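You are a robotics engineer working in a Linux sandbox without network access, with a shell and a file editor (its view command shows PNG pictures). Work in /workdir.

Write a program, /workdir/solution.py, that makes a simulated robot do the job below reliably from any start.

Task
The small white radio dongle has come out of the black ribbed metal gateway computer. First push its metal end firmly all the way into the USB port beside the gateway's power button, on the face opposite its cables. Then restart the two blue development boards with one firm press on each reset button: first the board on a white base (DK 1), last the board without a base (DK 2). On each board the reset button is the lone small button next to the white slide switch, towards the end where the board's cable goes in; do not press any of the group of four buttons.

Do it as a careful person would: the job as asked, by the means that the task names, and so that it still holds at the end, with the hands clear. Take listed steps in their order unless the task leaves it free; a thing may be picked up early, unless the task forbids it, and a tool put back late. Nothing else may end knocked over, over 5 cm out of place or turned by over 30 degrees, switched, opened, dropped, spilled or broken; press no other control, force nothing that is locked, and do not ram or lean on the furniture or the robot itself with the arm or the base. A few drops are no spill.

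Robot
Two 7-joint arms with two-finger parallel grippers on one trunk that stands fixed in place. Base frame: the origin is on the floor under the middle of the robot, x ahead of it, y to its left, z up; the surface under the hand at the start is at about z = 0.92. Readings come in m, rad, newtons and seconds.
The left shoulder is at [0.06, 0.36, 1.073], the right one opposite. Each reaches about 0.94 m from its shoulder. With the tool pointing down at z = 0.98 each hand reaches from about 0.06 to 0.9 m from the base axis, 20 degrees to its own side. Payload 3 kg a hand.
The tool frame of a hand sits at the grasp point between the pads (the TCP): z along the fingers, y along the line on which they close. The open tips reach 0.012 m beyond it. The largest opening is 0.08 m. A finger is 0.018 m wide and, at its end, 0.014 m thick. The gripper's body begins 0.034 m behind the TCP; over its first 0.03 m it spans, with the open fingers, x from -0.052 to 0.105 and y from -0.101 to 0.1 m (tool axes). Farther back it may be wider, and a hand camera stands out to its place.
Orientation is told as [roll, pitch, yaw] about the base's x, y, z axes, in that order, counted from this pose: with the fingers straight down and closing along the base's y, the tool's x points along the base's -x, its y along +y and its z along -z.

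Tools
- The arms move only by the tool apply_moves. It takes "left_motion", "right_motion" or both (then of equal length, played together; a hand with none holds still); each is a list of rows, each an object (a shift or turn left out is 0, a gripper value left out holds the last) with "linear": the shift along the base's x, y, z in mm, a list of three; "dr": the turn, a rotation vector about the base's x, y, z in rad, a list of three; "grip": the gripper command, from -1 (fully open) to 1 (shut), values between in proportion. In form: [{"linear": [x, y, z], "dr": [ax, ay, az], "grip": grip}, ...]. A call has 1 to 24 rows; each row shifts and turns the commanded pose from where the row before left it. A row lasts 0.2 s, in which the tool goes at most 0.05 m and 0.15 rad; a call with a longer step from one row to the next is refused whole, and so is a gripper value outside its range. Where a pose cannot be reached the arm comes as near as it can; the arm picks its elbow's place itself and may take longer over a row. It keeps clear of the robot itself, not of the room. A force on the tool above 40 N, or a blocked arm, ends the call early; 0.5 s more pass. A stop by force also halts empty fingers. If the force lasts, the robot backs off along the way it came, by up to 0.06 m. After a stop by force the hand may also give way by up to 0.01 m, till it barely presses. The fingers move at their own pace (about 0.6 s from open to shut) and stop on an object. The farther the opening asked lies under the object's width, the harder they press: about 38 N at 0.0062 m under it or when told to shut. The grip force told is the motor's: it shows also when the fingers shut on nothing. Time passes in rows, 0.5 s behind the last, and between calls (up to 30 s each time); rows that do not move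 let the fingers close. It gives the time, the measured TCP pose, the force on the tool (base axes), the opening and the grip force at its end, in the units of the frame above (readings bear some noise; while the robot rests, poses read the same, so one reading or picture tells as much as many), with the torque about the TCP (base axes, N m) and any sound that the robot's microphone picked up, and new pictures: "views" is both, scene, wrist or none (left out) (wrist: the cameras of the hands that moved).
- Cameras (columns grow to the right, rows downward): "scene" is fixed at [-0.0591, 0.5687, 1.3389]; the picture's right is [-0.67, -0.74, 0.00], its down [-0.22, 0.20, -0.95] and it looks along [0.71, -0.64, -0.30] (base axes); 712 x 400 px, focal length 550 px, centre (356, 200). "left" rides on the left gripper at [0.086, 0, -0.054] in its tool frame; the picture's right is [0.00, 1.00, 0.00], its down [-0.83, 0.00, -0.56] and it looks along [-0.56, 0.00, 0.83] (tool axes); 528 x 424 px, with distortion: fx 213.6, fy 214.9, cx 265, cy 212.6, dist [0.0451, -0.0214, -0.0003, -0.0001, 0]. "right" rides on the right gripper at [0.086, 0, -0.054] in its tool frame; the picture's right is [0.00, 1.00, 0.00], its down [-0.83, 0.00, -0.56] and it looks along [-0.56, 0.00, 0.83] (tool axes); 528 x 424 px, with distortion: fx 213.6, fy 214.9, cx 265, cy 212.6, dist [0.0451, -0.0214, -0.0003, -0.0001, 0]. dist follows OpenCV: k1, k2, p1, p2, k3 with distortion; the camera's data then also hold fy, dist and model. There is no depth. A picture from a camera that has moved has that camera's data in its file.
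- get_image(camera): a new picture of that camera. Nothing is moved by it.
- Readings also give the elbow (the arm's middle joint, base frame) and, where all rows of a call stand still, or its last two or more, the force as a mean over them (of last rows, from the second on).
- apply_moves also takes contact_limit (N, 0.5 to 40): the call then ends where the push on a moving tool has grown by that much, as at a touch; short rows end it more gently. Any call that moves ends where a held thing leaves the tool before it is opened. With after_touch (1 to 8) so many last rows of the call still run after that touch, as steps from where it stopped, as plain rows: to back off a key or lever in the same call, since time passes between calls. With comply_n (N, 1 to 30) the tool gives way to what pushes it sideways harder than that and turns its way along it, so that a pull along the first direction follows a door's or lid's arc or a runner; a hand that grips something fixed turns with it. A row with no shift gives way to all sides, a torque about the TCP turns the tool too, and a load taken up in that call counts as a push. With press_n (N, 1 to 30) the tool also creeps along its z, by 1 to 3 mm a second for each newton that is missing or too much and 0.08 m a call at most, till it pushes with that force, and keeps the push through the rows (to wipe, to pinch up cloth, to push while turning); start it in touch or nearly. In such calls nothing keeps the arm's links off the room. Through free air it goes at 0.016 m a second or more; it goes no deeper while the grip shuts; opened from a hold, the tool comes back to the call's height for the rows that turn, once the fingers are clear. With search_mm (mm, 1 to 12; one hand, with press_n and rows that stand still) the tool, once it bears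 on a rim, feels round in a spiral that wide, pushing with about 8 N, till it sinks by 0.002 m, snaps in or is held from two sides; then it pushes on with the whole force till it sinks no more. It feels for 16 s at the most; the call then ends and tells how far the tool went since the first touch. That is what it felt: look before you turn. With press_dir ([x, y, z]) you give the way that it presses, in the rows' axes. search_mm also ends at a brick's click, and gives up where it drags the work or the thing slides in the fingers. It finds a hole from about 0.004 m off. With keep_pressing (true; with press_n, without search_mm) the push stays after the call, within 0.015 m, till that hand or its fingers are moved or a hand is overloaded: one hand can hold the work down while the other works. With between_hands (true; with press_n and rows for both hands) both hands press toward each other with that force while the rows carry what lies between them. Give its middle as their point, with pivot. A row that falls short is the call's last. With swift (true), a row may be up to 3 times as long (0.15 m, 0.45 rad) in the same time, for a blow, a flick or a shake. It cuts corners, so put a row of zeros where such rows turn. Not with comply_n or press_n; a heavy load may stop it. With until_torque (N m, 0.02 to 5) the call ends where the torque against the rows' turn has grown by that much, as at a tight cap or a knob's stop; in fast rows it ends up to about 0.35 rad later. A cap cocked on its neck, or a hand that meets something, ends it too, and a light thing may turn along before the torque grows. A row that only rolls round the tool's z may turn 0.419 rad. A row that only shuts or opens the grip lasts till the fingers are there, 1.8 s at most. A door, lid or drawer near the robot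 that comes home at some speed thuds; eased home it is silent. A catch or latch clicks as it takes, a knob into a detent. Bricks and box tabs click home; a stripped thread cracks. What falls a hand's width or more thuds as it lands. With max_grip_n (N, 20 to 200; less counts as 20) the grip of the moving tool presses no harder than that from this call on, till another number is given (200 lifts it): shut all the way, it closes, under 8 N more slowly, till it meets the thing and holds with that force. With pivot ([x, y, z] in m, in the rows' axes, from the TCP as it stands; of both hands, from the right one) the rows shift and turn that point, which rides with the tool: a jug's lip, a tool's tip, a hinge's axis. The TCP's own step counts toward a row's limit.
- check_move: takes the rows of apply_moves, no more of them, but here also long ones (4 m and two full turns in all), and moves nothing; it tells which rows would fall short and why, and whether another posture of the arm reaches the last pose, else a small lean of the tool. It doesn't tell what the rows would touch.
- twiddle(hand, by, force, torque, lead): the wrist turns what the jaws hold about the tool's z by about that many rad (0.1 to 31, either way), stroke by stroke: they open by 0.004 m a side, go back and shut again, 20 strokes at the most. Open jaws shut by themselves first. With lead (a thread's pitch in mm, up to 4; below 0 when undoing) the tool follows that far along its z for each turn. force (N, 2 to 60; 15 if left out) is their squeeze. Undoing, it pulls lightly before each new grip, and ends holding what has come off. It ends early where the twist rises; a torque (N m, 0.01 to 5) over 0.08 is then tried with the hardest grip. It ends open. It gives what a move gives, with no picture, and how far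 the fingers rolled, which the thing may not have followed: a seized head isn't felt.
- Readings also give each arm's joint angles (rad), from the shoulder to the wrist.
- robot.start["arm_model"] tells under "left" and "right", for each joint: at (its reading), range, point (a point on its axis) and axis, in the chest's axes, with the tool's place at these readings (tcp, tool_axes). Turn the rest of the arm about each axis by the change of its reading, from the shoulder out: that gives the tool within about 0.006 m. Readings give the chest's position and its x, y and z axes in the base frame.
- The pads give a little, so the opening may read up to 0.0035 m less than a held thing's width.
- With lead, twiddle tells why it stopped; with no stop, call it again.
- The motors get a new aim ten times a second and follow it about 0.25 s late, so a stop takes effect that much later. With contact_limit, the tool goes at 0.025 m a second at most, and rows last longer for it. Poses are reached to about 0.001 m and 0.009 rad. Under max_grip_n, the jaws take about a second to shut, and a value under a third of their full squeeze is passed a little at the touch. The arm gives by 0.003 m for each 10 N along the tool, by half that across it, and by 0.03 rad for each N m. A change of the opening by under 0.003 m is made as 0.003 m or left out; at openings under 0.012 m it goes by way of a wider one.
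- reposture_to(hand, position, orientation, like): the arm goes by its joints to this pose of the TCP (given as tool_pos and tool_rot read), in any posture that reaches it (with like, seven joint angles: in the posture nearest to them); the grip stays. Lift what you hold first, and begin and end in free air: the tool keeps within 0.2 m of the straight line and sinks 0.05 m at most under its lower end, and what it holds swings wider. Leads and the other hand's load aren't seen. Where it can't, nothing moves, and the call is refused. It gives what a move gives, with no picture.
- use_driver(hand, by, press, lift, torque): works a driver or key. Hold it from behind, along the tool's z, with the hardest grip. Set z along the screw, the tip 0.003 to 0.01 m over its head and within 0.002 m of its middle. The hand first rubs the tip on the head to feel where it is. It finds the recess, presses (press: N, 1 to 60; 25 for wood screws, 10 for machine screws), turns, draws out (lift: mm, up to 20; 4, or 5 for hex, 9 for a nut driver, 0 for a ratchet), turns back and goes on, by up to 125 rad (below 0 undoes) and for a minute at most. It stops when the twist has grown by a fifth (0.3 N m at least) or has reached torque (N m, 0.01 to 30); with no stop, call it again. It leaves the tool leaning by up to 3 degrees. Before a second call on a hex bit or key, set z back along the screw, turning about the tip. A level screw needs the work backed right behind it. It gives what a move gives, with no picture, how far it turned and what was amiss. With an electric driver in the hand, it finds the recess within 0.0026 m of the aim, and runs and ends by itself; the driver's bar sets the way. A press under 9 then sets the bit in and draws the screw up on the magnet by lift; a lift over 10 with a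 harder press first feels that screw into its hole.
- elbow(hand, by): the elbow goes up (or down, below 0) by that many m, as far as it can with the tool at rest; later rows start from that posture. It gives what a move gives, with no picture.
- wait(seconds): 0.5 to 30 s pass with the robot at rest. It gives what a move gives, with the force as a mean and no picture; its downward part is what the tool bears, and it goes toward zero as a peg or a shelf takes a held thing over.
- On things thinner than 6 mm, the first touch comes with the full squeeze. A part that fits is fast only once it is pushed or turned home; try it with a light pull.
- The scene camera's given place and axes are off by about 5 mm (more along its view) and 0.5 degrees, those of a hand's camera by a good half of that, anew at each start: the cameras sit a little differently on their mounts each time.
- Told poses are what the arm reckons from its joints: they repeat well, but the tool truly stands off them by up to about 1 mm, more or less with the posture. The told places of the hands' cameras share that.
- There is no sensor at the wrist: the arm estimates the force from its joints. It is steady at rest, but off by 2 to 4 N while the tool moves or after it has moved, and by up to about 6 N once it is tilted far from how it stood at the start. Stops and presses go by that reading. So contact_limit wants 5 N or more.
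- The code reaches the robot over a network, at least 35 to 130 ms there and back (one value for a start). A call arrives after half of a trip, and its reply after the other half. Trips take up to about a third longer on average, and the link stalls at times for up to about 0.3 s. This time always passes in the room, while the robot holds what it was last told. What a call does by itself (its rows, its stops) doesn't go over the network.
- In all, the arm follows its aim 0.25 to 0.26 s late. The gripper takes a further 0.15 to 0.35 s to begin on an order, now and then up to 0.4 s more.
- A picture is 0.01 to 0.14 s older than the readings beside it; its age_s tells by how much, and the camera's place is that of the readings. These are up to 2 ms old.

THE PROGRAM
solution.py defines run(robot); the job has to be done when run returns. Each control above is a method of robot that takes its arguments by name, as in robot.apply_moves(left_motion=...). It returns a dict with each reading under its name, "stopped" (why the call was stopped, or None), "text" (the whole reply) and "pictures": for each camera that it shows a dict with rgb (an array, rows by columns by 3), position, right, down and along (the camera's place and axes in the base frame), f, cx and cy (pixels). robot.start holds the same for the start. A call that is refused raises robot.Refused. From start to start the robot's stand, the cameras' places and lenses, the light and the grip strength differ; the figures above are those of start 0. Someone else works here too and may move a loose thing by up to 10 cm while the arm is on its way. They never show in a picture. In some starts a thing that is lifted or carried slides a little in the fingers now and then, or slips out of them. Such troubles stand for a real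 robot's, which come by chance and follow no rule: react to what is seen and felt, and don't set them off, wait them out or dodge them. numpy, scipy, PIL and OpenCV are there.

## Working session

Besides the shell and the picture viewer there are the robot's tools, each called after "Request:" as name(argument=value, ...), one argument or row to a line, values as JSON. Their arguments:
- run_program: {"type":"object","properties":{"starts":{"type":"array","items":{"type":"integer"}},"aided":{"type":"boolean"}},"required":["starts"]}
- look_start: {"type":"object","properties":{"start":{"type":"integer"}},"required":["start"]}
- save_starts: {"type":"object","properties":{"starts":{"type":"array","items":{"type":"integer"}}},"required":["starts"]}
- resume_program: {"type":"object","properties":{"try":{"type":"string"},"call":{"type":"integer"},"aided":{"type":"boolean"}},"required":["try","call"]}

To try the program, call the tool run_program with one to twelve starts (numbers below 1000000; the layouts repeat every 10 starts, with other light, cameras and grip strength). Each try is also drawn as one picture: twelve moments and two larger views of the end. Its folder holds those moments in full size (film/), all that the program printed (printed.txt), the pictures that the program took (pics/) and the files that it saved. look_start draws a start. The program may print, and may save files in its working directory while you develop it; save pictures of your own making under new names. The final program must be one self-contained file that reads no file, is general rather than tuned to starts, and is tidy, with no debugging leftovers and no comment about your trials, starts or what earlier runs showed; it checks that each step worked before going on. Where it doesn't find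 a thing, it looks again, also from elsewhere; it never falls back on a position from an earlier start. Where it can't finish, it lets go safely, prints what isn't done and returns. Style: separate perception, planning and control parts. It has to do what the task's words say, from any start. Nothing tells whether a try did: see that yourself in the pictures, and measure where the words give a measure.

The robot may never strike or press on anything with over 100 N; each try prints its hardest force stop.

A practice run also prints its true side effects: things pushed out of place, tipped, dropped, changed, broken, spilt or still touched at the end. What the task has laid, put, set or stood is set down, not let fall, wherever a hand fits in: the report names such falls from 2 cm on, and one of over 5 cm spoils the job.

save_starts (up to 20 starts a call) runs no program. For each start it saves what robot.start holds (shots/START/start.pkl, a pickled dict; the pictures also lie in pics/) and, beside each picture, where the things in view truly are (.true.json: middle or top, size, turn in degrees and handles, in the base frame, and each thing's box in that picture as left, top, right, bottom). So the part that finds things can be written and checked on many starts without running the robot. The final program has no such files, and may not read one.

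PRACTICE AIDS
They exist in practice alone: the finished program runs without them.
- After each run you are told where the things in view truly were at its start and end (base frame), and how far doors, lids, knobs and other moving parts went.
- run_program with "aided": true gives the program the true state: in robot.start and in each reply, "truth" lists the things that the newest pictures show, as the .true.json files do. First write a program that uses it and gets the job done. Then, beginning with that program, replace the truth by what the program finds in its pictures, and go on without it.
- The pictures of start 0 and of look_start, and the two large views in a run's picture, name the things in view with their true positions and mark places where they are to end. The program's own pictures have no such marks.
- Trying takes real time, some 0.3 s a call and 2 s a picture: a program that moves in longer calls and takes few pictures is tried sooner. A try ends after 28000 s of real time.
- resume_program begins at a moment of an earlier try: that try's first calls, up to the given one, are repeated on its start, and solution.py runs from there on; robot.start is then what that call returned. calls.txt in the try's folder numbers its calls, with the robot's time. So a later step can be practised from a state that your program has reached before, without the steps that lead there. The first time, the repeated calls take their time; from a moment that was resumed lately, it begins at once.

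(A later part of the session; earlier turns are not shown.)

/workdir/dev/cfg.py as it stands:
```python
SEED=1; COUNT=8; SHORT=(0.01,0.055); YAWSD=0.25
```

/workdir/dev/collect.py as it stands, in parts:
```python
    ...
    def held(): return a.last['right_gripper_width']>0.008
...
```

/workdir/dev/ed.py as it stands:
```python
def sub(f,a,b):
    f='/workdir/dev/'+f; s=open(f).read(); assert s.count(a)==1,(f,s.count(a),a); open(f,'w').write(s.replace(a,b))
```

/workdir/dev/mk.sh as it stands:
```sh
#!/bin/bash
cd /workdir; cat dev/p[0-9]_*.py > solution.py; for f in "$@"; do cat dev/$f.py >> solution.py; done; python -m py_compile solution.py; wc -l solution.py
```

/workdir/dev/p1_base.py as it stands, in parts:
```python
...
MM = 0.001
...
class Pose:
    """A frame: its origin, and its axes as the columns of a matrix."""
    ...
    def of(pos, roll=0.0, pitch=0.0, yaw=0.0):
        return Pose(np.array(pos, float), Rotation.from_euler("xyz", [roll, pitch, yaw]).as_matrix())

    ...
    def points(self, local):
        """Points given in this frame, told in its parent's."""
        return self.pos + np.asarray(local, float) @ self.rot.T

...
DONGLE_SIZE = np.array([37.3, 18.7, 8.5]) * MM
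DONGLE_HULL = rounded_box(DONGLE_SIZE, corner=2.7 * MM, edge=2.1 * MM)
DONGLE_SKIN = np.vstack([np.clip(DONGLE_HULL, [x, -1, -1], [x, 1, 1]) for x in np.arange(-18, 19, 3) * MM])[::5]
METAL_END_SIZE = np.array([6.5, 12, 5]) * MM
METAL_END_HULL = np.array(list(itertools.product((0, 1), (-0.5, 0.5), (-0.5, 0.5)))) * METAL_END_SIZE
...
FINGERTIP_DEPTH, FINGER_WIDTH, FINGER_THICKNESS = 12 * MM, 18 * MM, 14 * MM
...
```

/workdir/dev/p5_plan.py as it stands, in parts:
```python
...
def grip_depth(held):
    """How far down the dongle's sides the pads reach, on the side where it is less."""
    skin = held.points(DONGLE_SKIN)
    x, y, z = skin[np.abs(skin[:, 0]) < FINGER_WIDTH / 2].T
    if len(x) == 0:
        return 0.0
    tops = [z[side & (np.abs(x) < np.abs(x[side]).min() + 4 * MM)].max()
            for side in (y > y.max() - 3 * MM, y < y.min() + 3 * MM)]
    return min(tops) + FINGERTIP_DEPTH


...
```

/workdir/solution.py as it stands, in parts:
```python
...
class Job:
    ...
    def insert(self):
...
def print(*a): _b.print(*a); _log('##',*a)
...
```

```bash
cd /workdir; cat dev/p6_ctrl.py
```

```text
# =============================================================================
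# Control
# =============================================================================

class Setback(Exception):
    """Something didn't work out; a fresh look and another try may still do it."""


class Arm:
    """One arm: its readings, and its motions told as poses of the hand."""

    def __init__(self, robot, side):
        self.robot, self.side = robot, side
        self.reply = robot.start
        self.aim = self.pose
        self.sounds = ""

    def reading(self, name):
        return np.array(self.reply[f"{self.side}_{name}"], float)

    @property
    def pose(self):
        return Pose.of(self.reading("tool_pos"), *self.reading("tool_rot"))

    @property
    def force(self):
        return self.reading("ft_force")

    @property
    def opening(self):
        return float(self.reading("gripper_width"))

    @property
    def holding(self):
        return self.opening > 5 * MM and self.reading("grip_force") > 8

    def play(self, poses, grip=None, rest=0, **options):
        """One row to each pose, then rows at rest.  False if the motion was stopped."""
        rows = [{"linear": ((b.pos - a.pos) / MM).tolist(),
                 "dr": Rotation.from_matrix(b.rot @ a.rot.T).as_rotvec().tolist()}
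                for a, b in zip([self.aim, *poses], poses)] + [{} for _ in range(rest)]
        if grip is not None:
            rows[0]["grip"] = grip
        for first in range(0, len(rows), 24):
            self.reply = self.robot.apply_moves(**{f"{self.side}_motion": rows[first:first + 24]}, **options)
            self.sounds += "".join(line for line in self.reply["text"].splitlines() if line.startswith("heard"))
            if self.reply["stopped"]:
                self.aim = self.pose
                return False
        self.aim = poses[-1] if poses else self.aim
        return True

    def follow(self, poses):
        """A motion through free air, which has to arrive."""
        if not self.play(poses, rest=1):
            raise Setback(f"the {self.side} arm was {self.reply['stopped']}")
        if np.linalg.norm(self.pose.pos - self.aim.pos) > 0.01:
            self.aim = self.pose
            raise Setback(f"the {self.side} arm fell short of its goal")

    def move(self, goal, step=0.02):
        self.follow(between(self.aim, goal, step))

    def move_exactly(self, goal, step=0.02):
        """Move, then take out what the joints' friction has left over."""
        self.move(goal, step)
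        for _ in range(2):
            if np.linalg.norm(self.pose.pos - goal.pos) < 0.6 * MM:
                break
            self.aim = self.pose
            self.move(goal)

    def feel_to(self, goal, limit):
        """Creep toward the goal; True if the hand met something on the way."""
        for _ in range(4):  # the force reading jumps at times, so a touch has to be felt twice at one spot
            before = self.pose.pos
            if self.play(between(self.aim, goal, 2 * MM), contact_limit=limit):
                return False
            if np.linalg.norm(self.pose.pos - before) < 1 * MM:
                break
        return True

    def nudge(self, shift):
        """A small step against something, with the force read at rest."""
        return self.play(between(self.aim, self.aim.shifted(shift), 3 * MM), rest=2)

    def ease(self):
        """Stop pressing, without leaving the spot."""
        self.play(between(self.aim, self.pose, 5 * MM), rest=1)

    def set_opening(self, width):
        self.play([], grip=float(np.clip(1 - 2 * width / FULL_OPENING, -1, 1)), rest=1)


class Job:
    """The steps of the job, each with its own checks."""

    def __init__(self, robot):
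        self.robot = robot
        self.arm = Arm(robot, "right")
        self.mount = np.zeros(6)  # the error of the camera's mount
        self.heights_are_felt = False
        self.masts = Masts()
        self.scene = None
        self.scene_is_stale = True
        self.rest = None          # where the dongle can be laid down
        self.tangled = False      # whether a cable may have been caught between the fingers
        self.dongle_near = None   # where to begin the search
        self.held = None          # the dongle's pose in the hand

    # ---- getting about and looking ------------------------------------------

    def park_left_hand(self):
        left = Arm(self.robot, "left")
        parked = Pose.of((0.42, 0.45, TABLE_Z + 0.36))
        left.follow(plan_route(left.aim, parked, Masts(), parked.pos[2], 0.04))

    def travel(self, goal):
        self.arm.follow(plan_route(self.arm.aim, goal, self.masts, CRUISE_Z, 0.04))

    def carry(self, goal):
        """Move the held dongle low and slowly."""
        self.arm.follow(plan_route(self.arm.aim, goal, self.masts, self.scene.carry_z, 0.02))
        self.check_hold()

    def look(self):
        return View(self.robot.get_image(camera="right")["pictures"]["right"], self.arm.opening, self.mount)

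    def look_from(self, frame, poses):
        views = []
        for pose in poses:
            self.travel(self.masts.avoid(frame @ pose))
            views.append(self.look())
        return views

    def survey(self):
        """Find the boards and the port, unless what is known of them still holds."""
        if not self.scene_is_stale:
            return
        self.arm.set_opening(FULL_OPENING)
        for pose in SURVEY_POSES:
            self.arm.follow(plan_route(self.arm.aim, pose, self.masts, pose.pos[2], 0.04))
            overview = self.look()
            rough = sorted(spot_boards(overview), key=lambda board: np.linalg.norm(board.pos - overview.pose.pos))[:2]
            if len(rough) == 2:
                break
        else:
            raise Setback("the two boards are not in sight")
        self.masts = Masts(spot_masts(overview))
        middle = middle_of(rough)
        views = self.look_from(middle, BOARD_VIEWS)
        if not self.heights_are_felt:
            mount = calibrate_mount(views, middle)
            if mount is None:
                raise Setback("the pictures of the boards don't agree")
            self.mount = mount
            for view in [overview, *views]:
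                view.remount(mount)
        self.scene = Scene(self.identify_boards(views, rough), self.identify_port(views, middle), self.masts)
        self.scene_is_stale = False
        if self.rest is None:
            self.rest = middle_of(self.scene.boards).points(REST)
            seen = spot_dongles([overview], self.scene.may_hold_dongle)
            self.dongle_near = seen[0].pos if seen else self.rest

    def identify_boards(self, views, rough):
        """The boards' exact poses, first that of the one on the white base."""
        boards = []
        for guess in rough:
            board = locate_board(views, guess)
            if board is None:
                closer = self.look_from(middle_of([guess]), BOARD_VIEWS[:3])
                views, board = views + closer, locate_board(closer, guess)
            if board is None:
                raise Setback("a board's buttons are not to be seen")
            boards.append(board)
        first, second = sorted(boards, key=lambda board: -rim_paleness(views, board))
        if first.pos[2] < second.pos[2] + 2 * MM:
            raise Setback("it isn't clear which board stands on the white base")
        return [first, second]

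    def identify_port(self, views, middle):
        port = find_port(views)
        for pose in WIDER_VIEWS:
            if port is None:
                views = views + self.look_from(middle, [pose])
                port = find_port(views)
        if port is not None:
            port = locate_port(views[-1:] + self.look_from(port, PORT_VIEWS), port)
        if port is None:
            raise Setback("the gateway's port is not to be seen")
        return port

    def find_dongle(self):
        """Search from above, first where it was last, and measure the likeliest finds from close by."""
        self.arm.set_opening(FULL_OPENING)
        middle = middle_of(self.scene.boards)
        places = [self.dongle_near, *middle.points([(-0.12, 0, 0), (0.06, 0, 0), (-0.1, 0.1, 0), (-0.1, -0.1, 0)])]
        for place in places:
            overviews = self.look_from(Pose.of(place).at_height(TABLE_Z), DONGLE_OVERVIEWS)
            for guess in spot_dongles(overviews, self.scene.may_hold_dongle)[:2]:
                views = self.look_from(Pose.of(guess.pos).at_height(TABLE_Z), DONGLE_VIEWS)
                dongle = locate_dongle(views, guess, self.scene.mat_z)
                if dongle is not None:
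                    self.dongle_near = dongle.pos
                    return dongle
        raise Setback("the dongle is not in sight")

    # ---- handling the dongle ------------------------------------------------

    def check_hold(self):
        if not self.arm.holding:
            raise Setback("the dongle is not in the fingers")

    def feel_heights(self, grasp):
        """Touch the mat with the fingertips and correct what the camera had wrong; gives the correction."""
        touched = self.arm.feel_to(grasp.hand.shifted(-11 * MM * UP), 6)
        rise = self.scene.headroom(self.arm.pose, grasp.opening, grasp.opening) * UP
        self.arm.move(self.arm.pose.shifted(3 * MM * UP))
        if not touched or np.linalg.norm(rise) > 6 * MM:
            return np.zeros(3)
        self.mount = self.mount + np.r_[rise @ self.look().told.rot, 0, 0, 0]
        self.scene = self.scene.shifted(rise)
        self.heights_are_felt = True
        return rise

    def pick_up(self, dongle):
        for _ in range(3):
            grasp = plan_grasp(self.scene, dongle)
            if grasp is None:
                self.scene_is_stale = True
                raise Setback("the fingers have no room around the dongle")
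            self.travel(grasp.hand.shifted(25 * MM * UP))
            self.arm.set_opening(grasp.opening)
            seen = follow_dongle(self.look(), dongle)
            if seen is None:
                raise Setback("the dongle is no longer where it lay")
            if np.linalg.norm(seen.pos - dongle.pos) < 2.5 * MM:
                break
            dongle = seen
        self.arm.move_exactly(grasp.hand.shifted(8 * MM * UP))
        if not self.heights_are_felt and self.scene.is_on_mat(dongle):
            rise = self.feel_heights(grasp)
            dongle, grasp.hand = dongle.shifted(rise), grasp.hand.shifted(rise)
        self.arm.feel_to(grasp.hand, 7)
        held = self.arm.pose.inverse() @ dongle
        if grip_depth(held) < 3 * MM:
            raise Setback("the fingers met something beside the dongle")
        self.held, self.tangled = held, self.scene.catches_cable(grasp.hand, grasp.opening)
        self.arm.set_opening(0)
        self.check_hold()

    def set_down(self):
        """Lay the held dongle on the mat and open the fingers; close by if a cable would be dragged along."""
        held = squared(self.held)
        if self.tangled:
            down = plan_set_down(self.scene, held, self.scene.bay, self.scene.port.yaw)
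        else:
            down = plan_laying_out(self.scene, held, self.rest)
        self.carry(down.shifted(6 * MM * UP))
        self.arm.feel_to(down.shifted(-2 * MM * UP), 6)
        self.arm.set_opening(self.arm.opening + (9 if self.tangled else 20) * MM)
        self.held, self.dongle_near = None, down.points(held.pos)

    def look_at_hold(self, view, expected):
        """Measure how the dongle sits in the fingers."""
        self.check_hold()
        seen = locate_in_hand(view, self.arm.pose, expected)
        if seen is None:
            raise Setback("the dongle doesn't sit in the fingers as it should")
        self.held = blend_holds(expected, seen)
        if not can_plug(self.scene, self.held, slack=2 * MM):
            raise Setback("the dongle has slid too far in the fingers")

    def bring_to_port(self):
        """Carry the dongle before the port, making sure on the way that the gateway is still in its place."""
        port, self.held = self.scene.port, squared(self.held)
        self.carry((port @ PORT_CHECK_VIEW).at_height(self.scene.carry_z + 4 * MM))
        if not port_is_in_place(self.look(), port):
            self.scene_is_stale = True
            raise Setback("the gateway is no longer where it stood")
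        self.arm.move(plan_plugging(port, self.held, 26 * MM, -SIDESTEP, 3 * MM), 0.01)
        self.look_at_hold(self.look(), self.held)
        self.arm.move(plan_plugging(port, self.held, 12 * MM, -SIDESTEP), 5 * MM)

    def enter_port(self, aside, above):
        """Slide the metal end toward the port; it is in if the dongle then can't be pushed down."""
        port = self.scene.port
        self.arm.move_exactly(plan_plugging(port, self.held, 12 * MM, aside, above), 4 * MM)
        self.arm.feel_to(plan_plugging(port, self.held, 1 * MM, aside, above), 6)
        self.check_hold()
        height = self.arm.pose.pos[2]
        self.arm.nudge(-6 * MM * UP)
        self.check_hold()
        return height - self.arm.pose.pos[2] < 2.3 * MM

    def push_home(self, free):
        """Push until the plug snaps in, bearing down as much so that the light gateway stays put on the mat."""
        inward = self.scene.port.rot[:, 0]
        start = self.arm.pose.pos
        for _ in range(40):
            load = self.arm.force - free
            if "snap" in self.arm.sounds:
                return True
            if np.linalg.norm(load) > 35 or np.linalg.norm(self.arm.pose.pos - start) > 0.012:
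                break
            ahead, down = (1.5, 0.7) if load[2] > -load @ inward - 3 else (0.3, 2.2)
            if not self.arm.nudge((ahead * inward - down * UP) * MM):
                break
        return "snap" in self.arm.sounds

    def back_out(self):
        """Draw the dongle back from the gateway's face."""
        self.arm.ease()
        self.arm.move(self.arm.aim.shifted(-14 * MM * self.scene.port.rot[:, 0]), 4 * MM)

    def insert(self):
        self.bring_to_port()
        for aside, above in AIM_OFFSETS:
            free, self.arm.sounds = self.arm.force, ""
            entered = self.enter_port(aside, above)
            if entered and self.push_home(free):
                self.arm.ease()
                self.arm.set_opening(DONGLE_SIZE[1] + 9 * MM)
                self.held, self.dongle_near = None, self.scene.port.points(SEATED.pos)
                self.arm.move(self.arm.aim.shifted(self.scene.port.rot @ [-0.01, -0.003, 0.05]), 0.01)
                return
            self.back_out()
            self.look_at_hold(self.look(), self.held)
            if entered:
                break
        self.scene_is_stale = True
        raise Setback("the dongle didn't go into the port")

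    def dongle_is_seated(self):
        self.arm.set_opening(FULL_OPENING)
        views = self.look_from(self.scene.port, PORT_VIEWS)
        self.scene.port = locate_port(views, self.scene.port) or self.scene.port
        home = self.scene.port @ SEATED
        dongle = fit_dongle(views, home, FREE / 5)
        return dongle_match(views, dongle) > 0.4 and np.linalg.norm(dongle.pos - home.pos) < 3 * MM

    def plug_in_dongle(self):
        self.survey()
        dongle = self.find_dongle()
        if np.linalg.norm(dongle.pos - self.scene.port.points(SEATED.pos)) > 5 * MM:
            self.pick_up(dongle)
            if not can_plug(self.scene, self.held, slack=1 * MM):
                raise Setback("the dongle has to be laid down and taken anew")
            self.insert()
        if not self.dongle_is_seated():
            raise Setback("the dongle isn't in the port")

    # ---- the reset buttons --------------------------------------------------

    def restart_board(self, index):
        self.survey()
        self.arm.set_opening(FULL_OPENING)
        for height in (45 * MM, 22 * MM):
            self.travel(plan_press(self.scene.boards[index]).shifted(height * UP))
            board = follow_board(self.look(), self.scene.boards[index])
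            if board is None:
                self.scene_is_stale = True
                raise Setback("the board is no longer where it lay")
            self.scene.boards[index] = board
        touching = plan_press(board)
        self.arm.move_exactly(touching.shifted(6 * MM * UP))
        if not self.press(touching):
            self.scene_is_stale = True
            raise Setback("the reset button didn't click")

    def press(self, touching):
        """One firm press straight down and off again; True if the button clicked.

        It goes without a contact stop, after which the hand would give way and the button be pressed twice.
        """
        free, self.arm.sounds = self.arm.force, ""
        self.arm.play(between(self.arm.aim, touching.shifted(-4 * MM * UP), 1.5 * MM), rest=2)
        for _ in range(12):
            enough = 11 if "click" in self.arm.sounds else 25
            if (self.arm.force - free)[2] > enough or not self.arm.nudge(-2 * MM * UP):
                break
        clicked = "click" in self.arm.sounds
        self.arm.play(between(self.arm.aim, touching.shifted(30 * MM * UP), 0.015))
        return clicked

    # ---- trying again, and leaving ------------------------------------------

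    def let_go(self):
        """Leave the fingers empty: a held dongle is laid down, a lost one is looked for where it fell."""
        if self.held is not None and self.arm.holding:
            self.set_down()
        elif self.held is not None:
            self.held, self.dongle_near = None, self.arm.pose.pos
        self.arm.move(self.arm.aim.at_height(max(self.arm.aim.pos[2], CRUISE_Z)))

    def persevere(self, step, tries):
        """Do a step, trying anew after each setback; True once it is done."""
        for _ in range(tries):
            try:
                if self.held is not None:
                    self.let_go()
                step()
                return True
            except (Setback, self.robot.Refused) as setback:
                print(f"Setback: {setback}.")
        return False

    def withdraw(self):
        self.let_go()
        self.arm.follow(plan_route(self.arm.aim, SURVEY_POSES[0], self.masts, CRUISE_Z, 0.04))


def run(robot):
    job = Job(robot)
    steps = [("park the left hand", job.park_left_hand, 2),
             ("plug the dongle into the gateway", job.plug_in_dongle, 16),
             ("restart DK 1", lambda: job.restart_board(0), 4),
             ("restart DK 2", lambda: job.restart_board(1), 4)]
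    while steps and job.persevere(*steps[0][1:]):
        print(f"Done: {steps.pop(0)[0]}.")
    job.persevere(job.withdraw, 3)
    for name, _, _ in steps:
        print(f"Not done: {name}.")
```

```bash
cd /workdir; cat dev/debug.py dev/drops.py dev/sum.sh dev/pk.py dev/ed.py dev/u1.py; ls runs
```

```text
# ---------------- development wrapper (not part of the final program) --------
import pickle as _pk, builtins as _b, functools as _ft, time as _t
_f=open('log.txt','w')
def _log(*a): _b.print(*a,file=_f,flush=True)
def print(*a): _b.print(*a); _log('##',*a)
np.set_printoptions(precision=1,suppress=True,linewidth=200)
def _s(x):
    if isinstance(x,Pose): return '<%s %s>'%(x.pos*1e3,np.degrees(Rotation.from_matrix(x.rot).as_euler('xyz')))
    if isinstance(x,(list,tuple)): return '['+' '.join(_s(i) for i in x)+']'
    if isinstance(x,Grasp): return '%s open %.0f merit %.1f'%(_s(x.hand),x.opening*1e3,x.merit)
    if isinstance(x,np.ndarray): return str(x*1e3)
    return str(x)
def _trace(name):
    f=globals()[name]
    def g(*a,**k):
        r=f(*a,**k); _log('  >',name,_s(r)); return r
    globals()[name]=g
for _n in 'spot_boards calibrate_mount locate_board follow_board find_port port_is_in_place spot_dongles locate_dongle follow_dongle locate_in_hand blend_holds plan_grasp plan_set_down'.split(): _trace(_n)
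def _tracem(name):
    f=getattr(Job,name)
    def g(self,*a,**k):
        _log('>>',name); r=f(self,*a,**k)
        if r is not None and name not in('find_dongle',): _log('<<',name,_s(r))
        return r
    setattr(Job,name,g)
for _n in 'identify_port find_dongle feel_heights pick_up set_down bring_to_port enter_port push_home back_out dongle_is_seated press'.split(): _tracem(_n)
_play=Arm.play
def _p(self,*a,**k):
    r=_play(self,*a,**k); l=self.reply; h=self.side
    _log('%5.1f %s %s F%s w%.1f g%.0f %s %s'%(l['time_s'],self.pose.pos*1e3,np.degrees(self.pose.angles).round(),self.force,self.opening*1e3,self.reading('grip_force'),(l['stopped'] or '').split(':')[-1][:34],' '.join(x for x in l['text'].splitlines() if x.startswith('heard')))); return r
Arm.play=_p
_count=[0]
def _look(self):
    o=self.robot.get_image(camera='right'); d=dict(o); d['pose']=(self.arm.pose.pos,self.arm.pose.rot@np.diag([-1,1,-1.])); d['mount']=self.mount; d['opening']=self.arm.opening
    _pk.dump(d,open('k%03d.pkl'%_count[0],'wb')); T=o.get('truth') or []; T=T['things'] if isinstance(T,dict) else T
    _log('  pic k%03d'%_count[0],*[(t['centre'],t['yaw']+90,t['tilt']) for t in T if t['name']=='radio dongle']); _count[0]+=1
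    return View(o['pictures']['right'],self.arm.opening,self.mount)
Job.look=_look


def run(robot):
    job=Job(robot); job.park_left_hand()
    rng=np.random.default_rng(int(np.asarray(robot.start['pictures']['right']['rgb']).sum())+SEED)
    def step():
        job.survey(); job.pick_up(job.find_dongle())
        if not can_plug(job.scene,job.held): raise Setback('regrasp')
        job.held=squared(job.held); port=job.scene.port
        job.carry((port@PORT_CHECK_VIEW).at_height(job.scene.carry_z+4*MM))
        port_is_in_place(job.look(),port)
        job.arm.move(plan_plugging(port,job.held,26*MM,-SIDESTEP,3*MM),0.01)
        job.look_at_hold(job.look(),job.held)
    global print
    print=lambda *a:_log('##',*a)
    for k in range(COUNT):
        t0=job.arm.reply['time_s']
        ok=job.persevere(step,6); _b.print(k,'ok' if ok else 'FAILED',round(job.arm.reply['time_s']-t0),end='; ')
        if not ok: break
        port=job.scene.port
        short=rng.uniform(*SHORT); z=job.scene.carry_z+2*MM
        g=plan_plugging(port,job.held,short,rng.uniform(-0.018,0.004)).at_height(z if short>0.03 else z-0.008)
        g=job.masts.avoid(g@Pose.of((0,0,0),yaw=rng.normal()*YAWSD*(1 if short>0.025 else 0.3)))
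        try: job.arm.move(job.arm.aim.at_height(z)); job.arm.move(g.at_height(z)); job.arm.move(g)
        except Setback as e: print('real',e)
        print('DROP',k,round(short*1e3))
        job.arm.set_opening(0.03)
    job.persevere(job.withdraw,2)
#!/bin/bash
for d in "$@"; do echo "== $d"; grep -h "##\|locate_dongle\|plan_grasp\|in_hand\|follow_port None\|follow_dongle None\|heard\|<< feel" $d/log.txt | grep -v "Done: park" | cut -c1-110; done
from u1 import *
# pk.py run ncols scale k...
run,nc,sc=sys.argv[1],int(sys.argv[2]),float(sys.argv[3]); ims=[]
for k in sys.argv[4:]:
    d=pickle.load(open(f'runs/{run}/k{int(k):03d}.pkl','rb')); im=np.asarray(d['pictures']['right']['rgb'])[...,::-1].copy()
    im=cv2.resize(im,None,fx=sc,fy=sc,interpolation=cv2.INTER_CUBIC if sc>1 else cv2.INTER_AREA); cv2.putText(im,k,(4,16),0,0.6,(0,255,255),2); ims.append(im)
sheet(ims,nc)
def sub(f,a,b):
    f='/workdir/dev/'+f; s=open(f).read(); assert s.count(a)==1,(f,s.count(a),a); open(f,'w').write(s.replace(a,b))
from t4 import *
def K(f):
    d=pickle.load(open(f,'rb')); return L(f,d['mount'],d['opening'])
if __name__=='__main__':
    v=K('runs/018_start0/k015.pkl'); port=Pose.of((0.7112,0.044,0.9447))
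    im=cv2.resize(v.rgb.astype(np.uint8)[...,::-1].copy(),None,fx=2,fy=2,interpolation=cv2.INTER_CUBIC)
    for p in v.project(port.points(GATEWAY_LEDS)): cv2.circle(im,tuple((p*2+0.5).astype(int)),8,(0,0,255),1)
    print(v.project(port.points(GATEWAY_LEDS)),v.look_up(v.glow,port.points(GATEWAY_LEDS)))
    cv2.imwrite('v1.png',im)
002_start0
003_start0
003_start1
003_start2
004_start3
005_start0
005_start1
006_start0
007_start0
008_start0
009_start0
009_start1
010_start0
010_start1
011_start1
011_start2
011_start4
011_start5
012_start0
012_start1
012_start4
012_start5
013_start0
013_start1
014_start3
015_start3
016_start0
017_start10
017_start11
017_start12
017_start13
017_start6
017_start7
017_start8
017_start9
018_start0
019_start0
020_start0
021_start2
021_start3
021_start4
023_start19
023_start30
024_start18
024_start33
```

```bash
cd /workdir/dev; python - <<'E'
from ed import sub
sub('p1_base.py','''DONGLE_SKIN = np.vstack([np.clip(DONGLE_HULL, [x, -1, -1], [x, 1, 1]) for x in np.arange(-18, 19, 3) * MM])[::5]
''','''DONGLE_BULK = np.array(list(itertools.product(*(np.linspace(-0.5, 0.5, n) for n in (19, 7, 3))))) * DONGLE_SIZE
''')
sub('p5_plan.py','''    skin = held.points(DONGLE_SKIN)
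    x, y, z = skin[np.abs(skin[:, 0]) < FINGER_WIDTH / 2].T
''','''    bulk = held.points(DONGLE_BULK)
    x, y, z = bulk[np.abs(bulk[:, 0]) < FINGER_WIDTH / 2].T
''')
sub('p5_plan.py','''np.abs(x[side]).min() + 4 * MM)''','''np.abs(x[side]).min() + 2.5 * MM)''')
E
cd /workdir; dev/mk.sh; cat > /tmp/g.py <<'E'
import sys; sys.path.insert(0,'/workdir')
from solution import *
for name,kw in [('flat',{}),('pitch',dict(pitch=0.3)),('roll',dict(roll=0.3)),('ends',dict(yaw=np.pi/2)),('ends+roll',dict(yaw=np.pi/2,roll=0.3)),('ends+pitch',dict(yaw=np.pi/2,pitch=0.3)),('twist',dict(yaw=0.5)),('side',dict(roll=np.pi/2))]:
    print(name,[round(grip_depth(Pose.of((x*MM,0,-9*MM),**kw))*1e3,1) for x in (-15,-12,-9,-6,-3,0,3,6,9,12,15)])
E
python /tmp/g.py; cat dev/u6.py
```

```text
1374 solution.py
flat [np.float64(7.2), np.float64(7.2), np.float64(7.2), np.float64(7.2), np.float64(7.2), np.float64(7.2), np.float64(7.2), np.float64(7.2), np.float64(7.2), np.float64(7.2), np.float64(7.2)]
pitch [np.float64(3.4), np.float64(4.0), np.float64(5.2), np.float64(5.8), np.float64(7.1), np.float64(7.7), np.float64(8.9), np.float64(9.5), np.float64(10.7), np.float64(12.0), np.float64(12.6)]
roll [np.float64(5.2), np.float64(5.2), np.float64(5.2), np.float64(5.2), np.float64(5.2), np.float64(5.2), np.float64(5.2), np.float64(5.2), np.float64(5.2), np.float64(5.2), np.float64(5.2)]
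ends [np.float64(7.2), np.float64(7.2), np.float64(7.2), np.float64(7.2), np.float64(7.2), np.float64(7.2), np.float64(7.2), np.float64(7.2), np.float64(7.2), np.float64(7.2), np.float64(7.2)]
ends+roll [np.float64(4.3), np.float64(4.3), np.float64(5.2), np.float64(6.1), np.float64(7.1), np.float64(8.0), np.float64(8.9), np.float64(9.8), np.float64(9.8), np.float64(5.8), np.float64(5.8)]
ends+pitch [np.float64(2.2), np.float64(2.2), np.float64(2.2), np.float64(2.2), np.float64(2.2), np.float64(2.2), np.float64(2.2), np.float64(2.2), np.float64(2.2), np.float64(2.2), np.float64(2.2)]
twist [np.float64(7.2), np.float64(7.2), np.float64(7.2), np.float64(7.2), np.float64(7.2), np.float64(7.2), np.float64(7.2), np.float64(7.2), np.float64(7.2), np.float64(7.2), np.float64(7.2)]
side [np.float64(12.3), np.float64(12.3), np.float64(12.3), np.float64(12.3), np.float64(12.3), np.float64(12.3), np.float64(12.3), np.float64(12.3), np.float64(12.3), np.float64(12.3), np.float64(12.3)]
from u1 import *
v=K('runs/021_start4/k000.pkl'); masts=Masts(spot_masts(v))
scene=Scene([Pose.of((0.572,0.052,0.931),yaw=-0.03),Pose.of((0.568,-0.030,0.9243),yaw=-0.03)],Pose.of((0.7113,0.0438,0.9445)),masts)
from multiprocessing import Pool
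def one(a):
    x,y,yaw=a; d=Pose.of((x,y,0),yaw=np.radians(yaw))
    foot=d.points(grid(np.linspace(-18,18,13),np.linspace(-8.5,8.5,7)).reshape(-1,3)*MM); h=scene.floor(foot,0)
    if h.max()>0.96 or d.points([0.025,0,0])[0]>0.711: return ' '
    if h.max()>0.921 and np.mean(h>0.921)<0.5: return ' '
    g=plan_grasp(scene,d.at_height(h.max()+0.00425))
    if g is None: return 'X'
    held=g.hand.inverse()@d.at_height(h.max()+0.00425)
    return (str.upper if scene.catches_cable(g.hand,g.opening) else str)('d' if can_plug(scene,held) else ('s' if abs(held.rot[0,0])>0.7 else 'e') if grip_depth(held)>4.5*MM else '!')
xs=np.arange(0.662,0.70,0.008); ys=np.arange(0.1,-0.03,-0.011); yaws=(0,25,-25,60,90,180)
t=time.time()
with Pool(2) as P:
    for y in ys: print('%.3f'%y,' | '.join(''.join(P.map(one,[(x,y,a) for x in xs])) for a in yaws))
print(time.time()-t); t=time.time(); one((0.43,0.05,0)); print(time.time()-t)
```

```bash
cd /workdir/dev; python u6.py; cd ..; echo 'SEED=2; COUNT=7; SHORT=(0.01,0.055); YAWSD=0.25' > dev/cfg.py; dev/mk.sh debug cfg drops
```

```text
0.100 Xsd   | XXss  | Xsdd  | ssssX | ddssE | Xsss 
0.089 Xsd   | XXSS  | XSdd  | XXXXX | dsXXE | Xsss 
0.078 XSD   |  XSS  |  SDD  |  XXXX | XXXXE | XSSS 
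0.067   D   |    D  |  SDD  |    XX |   XXE |   SS 
0.056       |    D  |    D  |   XXX |   EEE |    S 
0.045       |   DD  |    D  |   XXX |   EEE |    S 
0.034 SDD   |  SDD  |   DD  |  XXXX |   EEE | SSSS 
0.023 sdd   |  sdd  |  ddd  | XXsXX | XEEEE | ssss 
0.012 ddd   | dddd  | dddd  | XXsXX | Xeeee | ssss 
0.001 ddd   | dddd  | Ssdd  | XsSXX | XEEEE | ssss 
-0.010 DDD   |   DD  | SDDD  |   SXX |  EEEE | SSSS 
-0.021       |   DD  |   DD  |   XSX |  EEEE |    S 
54.48104166984558
0.8902583122253418
1443 solution.py
```

Request:
run_program(
  starts=[30,19],
  aided=true,
)

```text
start 30: the program ran to its end; ended at 495 s after 346 calls; force stops 0; side effects: none; picture: runs/025_start30/film.png
truly, at the start (base frame, m): radio dongle middle [0.431, 0.05, 0.924], turned -90.0 degrees; antenna middle [0.593, 0.27, 1.052], turned -90.0 degrees; antenna middle [0.593, 0.321, 1.052], turned -90.0 degrees; antenna middle [0.592, 0.218, 1.053], turned -90.0 degrees; antenna middle [0.643, 0.269, 1.052], turned -90.0 degrees; antenna middle [0.644, 0.321, 1.053], turned -90.0 degrees; antenna middle [0.643, 0.218, 1.052], turned -90.0 degrees; antenna middle [0.592, 0.167, 1.052], turned -90.0 degrees; antenna middle [0.642, 0.166, 1.053], turned -90.0 degrees; pack 02 battery plug middle [0.572, 0.428, 1.032], turned -179.0 degrees; battery lead middle [0.564, 0.418, 0.997]; sensor node middle [0.573, 0.269, 0.94], turned -90.0 degrees; battery lead middle [0.673, 0.213, 0.964]; battery lead middle [0.679, 0.26, 0.958]; pack 08 battery plug middle [0.669, 0.254, 0.954], turned 172.0 degrees; battery lead middle [0.671, 0.341, 0.96]
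truly, at the end (base frame, m): radio dongle middle [0.671, 0.034, 0.929], turned -81.0 degrees; pack 02 battery plug middle [0.572, 0.428, 1.032], turned -179.0 degrees; ribbon cable connector middle [0.518, -0.084, 0.923], turned -35.0 degrees; development board middle [0.568, -0.03, 0.926], turned -92.0 degrees; ribbon cable middle [0.566, -0.078, 0.922]; antenna middle [0.592, 0.167, 1.052], turned -90.0 degrees; battery lead middle [0.564, 0.418, 0.997]; pack 01 battery plug middle [0.554, 0.5, 0.99], turned -174.0 degrees; antenna middle [0.593, 0.321, 1.052], turned -90.0 degrees; development board middle [0.572, 0.052, 0.929], turned -92.0 degrees; ribbon cable connector middle [0.614, -0.082, 0.923], turned -65.0 degrees; antistatic bag middle [0.607, -0.172, 0.929], turned -90.0 degrees; antenna middle [0.642, 0.166, 1.053], turned -90.0 degrees; antenna middle [0.593, 0.27, 1.052], turned -90.0 degrees; battery lead middle [0.554, 0.472, 0.956]; antenna middle [0.592, 0.218, 1.053], turned -90.0 degrees
truly, parts that move: laptop escape key slides from 0 (shut) to 2 (open) mm: -0 at the start, -0 to -0 on the way, -0 at the end; left board reset button slides from 0 (shut) to 1 (open) mm: -0 at the start, -0 to -0 on the way, -0 at the end; right board reset button slides from 0 (shut) to 1 (open) mm: -0 at the start, -0 to -0 on the way, -0 at the end; right board switch slides from 0 (shut) to 5 (open) mm: 5 at the start, 5 to 5 on the way, 5 at the end; right board third button slides from 0 (shut) to 1 (open) mm: -0 at the start, -0 to -0 on the way, -0 at the end; right board fourth button slides from 0 (shut) to 1 (open) mm: -0 at the start, -0 to -0 on the way, -0 at the end; right board send button slides from 0 (shut) to 1 (open) mm: -0 at the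 start, -0 to -0 on the way, -0 at the end; left board switch slides from 0 (shut) to 5 (open) mm: 5 at the start, 5 to 5 on the way, 5 at the end
0 ok 60; 1 FAILED 427;

start 19: the program ran to its end; ended at 657 s after 485 calls; force stops 0; side effects: none; picture: runs/025_start19/film.png
truly, at the start (base frame, m): radio dongle middle [0.331, -0.05, 0.924], turned -90.0 degrees; antenna middle [0.543, 0.118, 1.052], turned -90.0 degrees; antenna middle [0.542, 0.066, 1.053], turned -90.0 degrees; antenna middle [0.543, 0.169, 1.052], turned -90.0 degrees; antenna middle [0.492, 0.118, 1.053], turned -90.0 degrees; antenna middle [0.492, 0.067, 1.052], turned -90.0 degrees; antenna middle [0.493, 0.17, 1.052], turned -90.0 degrees; antenna middle [0.544, 0.221, 1.053], turned -90.0 degrees; laptop lid middle [0.636, -0.525, 1.07], turned to 113.5 degrees (shut 0.0, open 135.0); antenna middle [0.493, 0.221, 1.052], turned -90.0 degrees; battery lead middle [0.573, 0.113, 0.964]; laptop escape key middle [0.536, -0.355, 0.948], slid to -0.0 (shut 0.0, open 0.002); battery lead middle [0.579, 0.16, 0.958]; pack 08 battery plug middle [0.569, 0.155, 0.954], turned 172.0 degrees; laptop network plug middle [0.601, -0.366, 0.936], turned 91.0 degrees; laptop refresh key middle [0.536, -0.445, 0.948], slid to -0.0 (shut 0.0, open 0.002)
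truly, at the end (base frame, m): radio dongle middle [0.57, -0.056, 0.932], turned 86.0 degrees; antenna middle [0.492, 0.067, 1.052], turned -90.0 degrees; antenna middle [0.542, 0.066, 1.053], turned -90.0 degrees; antenna middle [0.492, 0.118, 1.053], turned -90.0 degrees; antenna middle [0.543, 0.118, 1.052], turned -90.0 degrees; antenna middle [0.493, 0.17, 1.052], turned -90.0 degrees; development board middle [0.475, -0.046, 0.931], turned -114.0 degrees; pack 02 battery plug middle [0.472, 0.328, 1.032], turned -179.0 degrees; antenna middle [0.543, 0.169, 1.052], turned -90.0 degrees; pack 01 battery plug middle [0.454, 0.4, 0.99], turned -174.0 degrees; development board middle [0.468, -0.13, 0.926], turned -92.0 degrees; sensor node middle [0.472, 0.067, 0.94], turned -90.0 degrees; board plug middle [0.552, -0.076, 0.934], turned 66.0 degrees; sensor node middle [0.523, 0.066, 0.94], turned -90.0 degrees; ribbon cable connector middle [0.418, -0.184, 0.923], turned -35.0 degrees; ribbon cable middle [0.466, -0.178, 0.922]
truly, parts that move: laptop lid turns from 0 (shut) to 135 (open) degrees: 113.5 at the start, 113.5 to 113.5 on the way, 113.5 at the end; laptop escape key slides from 0 (shut) to 2 (open) mm: -0 at the start, -0 to -0 on the way, -0 at the end; laptop refresh key slides from 0 (shut) to 2 (open) mm: -0 at the start, -0 to -0 on the way, -0 at the end; laptop space key slides from 0 (shut) to 2 (open) mm: -0 at the start, -0 to -0 on the way, -0 at the end; left board reset button slides from 0 (shut) to 1 (open) mm: -0 at the start, -0 to -0 on the way, -0 at the end; right board reset button slides from 0 (shut) to 1 (open) mm: -0 at the start, -0 to -0 on the way, -0 at the end; right board switch slides from 0 (shut) to 5 (open)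 mm: 5 at the start, 5 to 5 on the way, 5 at the end; right board third button slides from 0 (shut) to 1 (open) mm: -0 at the start, -0 to -0 on the way, -0 at the end
0 ok 63; 1 ok 91; 2 ok 91; 3 ok 92; 4 ok 92; 5 ok 30; 6 ok 162;
```

```bash
cd /workdir; dev/sum.sh runs/025_start30 | head -80
```

```text
== runs/025_start30
  > locate_dongle <[431.4  49.3 925. ] [ 0. -0. -0.]>
  > plan_grasp <[434.4  49.3 934. ] [ 0. -0. -0.]> open 39 merit 10.7
<< feel_heights [0.  0.  0.1]
  > locate_in_hand <[-3.7 -0.6 -8.3] [-0.   0.3  0.3]>
## DROP 0 19
  > locate_dongle None
  > locate_dongle None
  > locate_dongle None
  > locate_dongle None
  > locate_dongle None
  > locate_dongle None
  > locate_dongle None
  > locate_dongle None
## Setback: the dongle is not in sight.
  > locate_dongle None
  > locate_dongle None
  > locate_dongle None
  > locate_dongle None
## Setback: the right arm fell short of its goal.
  > locate_dongle None
  > locate_dongle None
  > locate_dongle None
## Setback: the right arm fell short of its goal.
  > locate_dongle None
  > locate_dongle None
  > locate_dongle None
  > locate_dongle None
  > locate_dongle None
  > locate_dongle None
  > locate_dongle None
## Setback: the dongle is not in sight.
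  > locate_dongle None
  > locate_dongle None
## Setback: the right arm fell short of its goal.
  > locate_dongle None
  > locate_dongle None
  > locate_dongle None
  > locate_dongle None
  > locate_dongle None
  > locate_dongle None
## Setback: the dongle is not in sight.
```

```bash
cd /workdir; dev/sum.sh runs/025_start19 | head -120
```

```text
== runs/025_start19
  > locate_dongle <[331.6 -51.  924.5] [0.  0.  0.1]>
  > plan_grasp <[334.6 -51.  933.5] [0.  0.  0.1]> open 39 merit 10.7
<< feel_heights [-0. -0. -0.]
  > locate_in_hand <[-3.5 -0.8 -7.9] [0.1 0.8 0.2]>
## DROP 0 27
  > locate_dongle <[562.8 -61.7 924.4] [-0.   0.1  0.2]>
  > plan_grasp <[576.3 -61.6 933.4] [0.  0.1 0.2]> open 39 merit 4.2
## Setback: regrasp.
  > locate_dongle <[574.6 -91.8 924.4] [-0.1  0.1 -0.4]>
  > plan_grasp <[577.6 -91.8 933.4] [-0.   0.1 -0.4]> open 39 merit 10.7
## Setback: the fingers met something beside the dongle.
  > locate_dongle <[574.6 -92.2 924.4] [-0.1  0.1 -1. ]>
  > plan_grasp <[577.7 -92.2 933.4] [-0.   0.1 -1. ]> open 39 merit 10.7
  > locate_in_hand <[-2.8 -0.7 -7. ] [-0.1  1.   0.2]>
## DROP 1 43
  > locate_dongle <[557.5 -84.6 929. ] [30.7  0.6 46.2]>
  > plan_grasp <[558.6 -85.7 941. ] [  0.    0.  -43.8]> open 56 merit 4.6
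## Setback: the fingers met something beside the dongle.
  > locate_dongle <[559.1 -86.  930.4] [41.5  0.5 46.8]>
  > plan_grasp <[558.  -84.9 941. ] [  0.    0.  -43.2]> open 62 merit 6.7
## Setback: regrasp.
  > locate_dongle <[345.4 -86.3 924.5] [-0. -0. 15.]>
  > plan_grasp <[348.3 -85.5 933.5] [-0. -0. 15.]> open 39 merit 10.7
  > locate_in_hand <[-3.8 -0.7 -8. ] [-0.1  1.   0.1]>
## DROP 2 16
  > locate_dongle <[576.7 -74.7 924.4] [-0.   0.1  8.9]>
  > plan_grasp <[581.1 -74.  933.4] [0.  0.1 8.9]> open 31 merit 10.0
## Setback: the fingers met something beside the dongle.
  > locate_dongle <[576.8 -74.9 924.4] [0.  0.1 8.9]>
  > plan_grasp <[581.2 -74.2 933.4] [0.  0.1 8.9]> open 31 merit 10.0
## Setback: regrasp.
  > locate_dongle <[346.7 -88.6 924.4] [-0.   0.  -0.2]>
  > plan_grasp <[349.7 -88.6 933.4] [ 0.   0.  -0.2]> open 39 merit 10.7
  > locate_in_hand <[-3.6 -0.8 -8. ] [-0.1  0.7  0.2]>
## DROP 3 26
  > locate_dongle <[570.1 -87.8 924.4] [-0.   0.1 -1.2]>
  > plan_grasp <[576.1 -87.9 933.4] [ 0.   0.1 -1.2]> open 39 merit 10.2
## Setback: the fingers met something beside the dongle.
  > locate_dongle <[570.1 -87.6 924.4] [-0.   0.1 -1.2]>
  > plan_grasp <[576.2 -87.7 933.4] [ 0.   0.1 -1.2]> open 39 merit 10.2
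## Setback: regrasp.
  > locate_dongle <[346.3 -88.6 924.5] [ 0.  -0.  -0.4]>
  > plan_grasp <[349.3 -88.7 933.5] [ 0.  -0.  -0.4]> open 39 merit 10.7
  > locate_in_hand <[-4.  -0.3 -7.8] [0.1 1.1 0.2]>
## DROP 4 28
  > locate_dongle <[564.  -70.2 924.4] [-0.   0.  -8.4]>
  > plan_grasp <[568.4 -70.8 933.4] [  0.    0.  -22.7]> open 44 merit 7.0
  > locate_in_hand <[ -3.8  -1.4 -14.5] [ 0.2 -3.8  0.1]>
## DROP 5 32
  > locate_dongle <[558.5 -71.  924.4] [-0.  0. 29.]>
  > plan_grasp None
## Setback: the fingers have no room around the dongle.
  > locate_dongle <[558.7 -70.9 924. ] [-0.   0.  29.2]>
  > plan_grasp <[570.4 -64.3 933. ] [-0.   0.  29.2]> open 39 merit 4.2
## Setback: regrasp.
  > locate_dongle <[572.2 -93.6 924. ] [-0.  -0.   0.6]>
  > plan_grasp <[573.7 -93.6 933. ] [ 0.  -0.   0.6]> open 31 merit 10.0
## Setback: the fingers met something beside the dongle.
  > locate_dongle <[572.2 -98.2 924. ] [  0.    0.  -11.6]>
  > plan_grasp <[575.1 -98.8 933. ] [  0.    0.  -11.6]> open 25 merit 9.9
## Setback: regrasp.
  > locate_dongle <[345.9 -88.7 924. ] [ 0.  -0.1  0.3]>
  > plan_grasp <[348.9 -88.7 933. ] [-0.  -0.1  0.3]> open 39 merit 10.7
  > locate_in_hand <[-4.5 -0.6 -7. ] [-0.   0.7  0.2]>
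## DROP 6 25
```

```bash
cd /workdir; grep -n -A32 "DROP 0" runs/025_start30/log.txt | cut -c1-220
```

```text
69:## DROP 0 19
70- 64.1 [676.3  45.6 955.3] [ 0. -0.  3.] F[-1.1  0.1  0.6] w29.9 g0  
71- 65.3 [676.4  45.4 993.7] [ 0. -0.  3.] F[-0.5 -0.1  0.5] w29.9 g0  
72->> find_dongle
73- 67.3 [676.4  45.4 993.6] [ 0. -0.  3.] F[-0.5 -0.1  0.4] w80.1 g0  
74- 68.7 [ 626.    25.3 1090.3] [-0.  0. -0.] F[-1.   0.2  0.1] w80.1 g0  
75-  pic k018 ([0.671, 0.034, 0.929], 9.0, 90)
76- 70.1 [ 716.1    5.  1069. ] [-0.  0. -0.] F[-0.3  0.3  0.4] w80.1 g0  
77-  pic k019 ([0.671, 0.034, 0.929], 9.0, 90)
78-  > spot_dongles [<[659.6 -42.9 924.9] [2.1 7.  7.2]>]
79- 74.7 [669.9 -43.4 999.8] [ 0.  0. 74.] F[-0.4 -0.4  0.3] w80.1 g0  
80-  pic k020 ([0.671, 0.034, 0.929], 9.0, 90)
81- 78.7 [679.3 -63.7 999.9] [  0.   0. -29.] F[-0.4  1.   1.7] w80.1 g0  
82-  pic k021 ([0.671, 0.034, 0.929], 9.0, 90)
83- 80.6 [695.  -43.4 999.4] [-0.  0. -0.] F[-0.9 -0.5  0.9] w80.1 g0  
84-  pic k022 ([0.671, 0.034, 0.929], 9.0, 90)
85-  > locate_dongle None
86- 83.3 [ 400.2   -6.9 1088.9] [ 0.  0. -0.] F[-0.1  0.6  1.5] w80.1 g0  
87-  pic k023 ([0.671, 0.034, 0.929], 9.0, 90)
88- 84.8 [ 490.5  -26.9 1068.7] [-0.  0. -0.] F[-0.7  0.8 -0.2] w80.1 g0  
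89-  pic k024 ([0.671, 0.034, 0.929], 9.0, 90)
90-  > spot_dongles [<[354.8 225.  920.7] [-0.4  4.4 90. ]> <[347.9 148.9 948.9] [ 0.9  1.3 90.7]> <[392.7 178.5 936.9] [ -2.3 -17.   98.1]>]
91- 89.5 [364.5 225.3 998. ] [-0.  0. 74.] F[0.7 0.  0.6] w80.1 g0  
92-  pic k025 ([0.671, 0.034, 0.929], 9.0, 90)
93- 93.5 [374.3 204.7 998.9] [ -0.   0. -29.] F[-0.4  0.4  0.4] w80.1 g0  
94-  pic k026 ([0.671, 0.034, 0.929], 9.0, 90)
95- 95.4 [389.4 224.9 999.1] [-0.  0. -0.] F[ 0.5 -0.2  0.2] w80.1 g0  
96-  pic k027 ([0.671, 0.034, 0.929], 9.0, 90)
97-  > locate_dongle None
98- 98.7 [357.8 148.4 998.3] [-0. -0. 74.] F[-0.7  0.5  0.1] w80.1 g0  
99-  pic k028 ([0.671, 0.034, 0.929], 9.0, 90)
100-102.8 [367.5 127.8 998.4] [  0.  -0. -29.] F[ 0.5  0.2 -1.7] w80.1 g0  
101-  pic k029 ([0.671, 0.034, 0.929], 9.0, 90)
```

View /workdir/runs/025_start19/film.png

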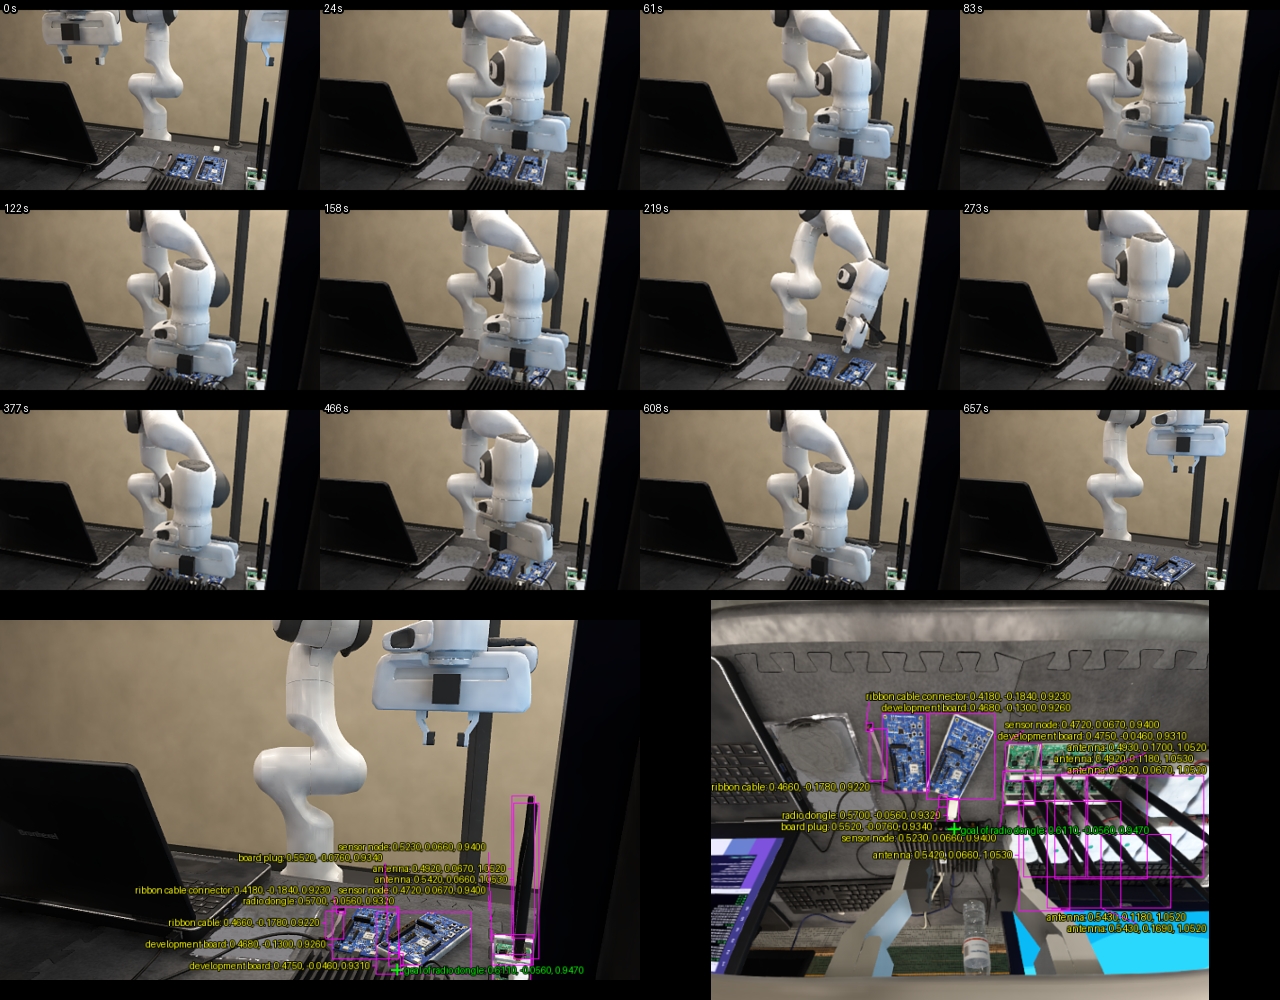

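```bash
cd /workdir/dev; python pk.py 025_start30 2 1.2 18 19 22 23
```

```text
(no output)
```

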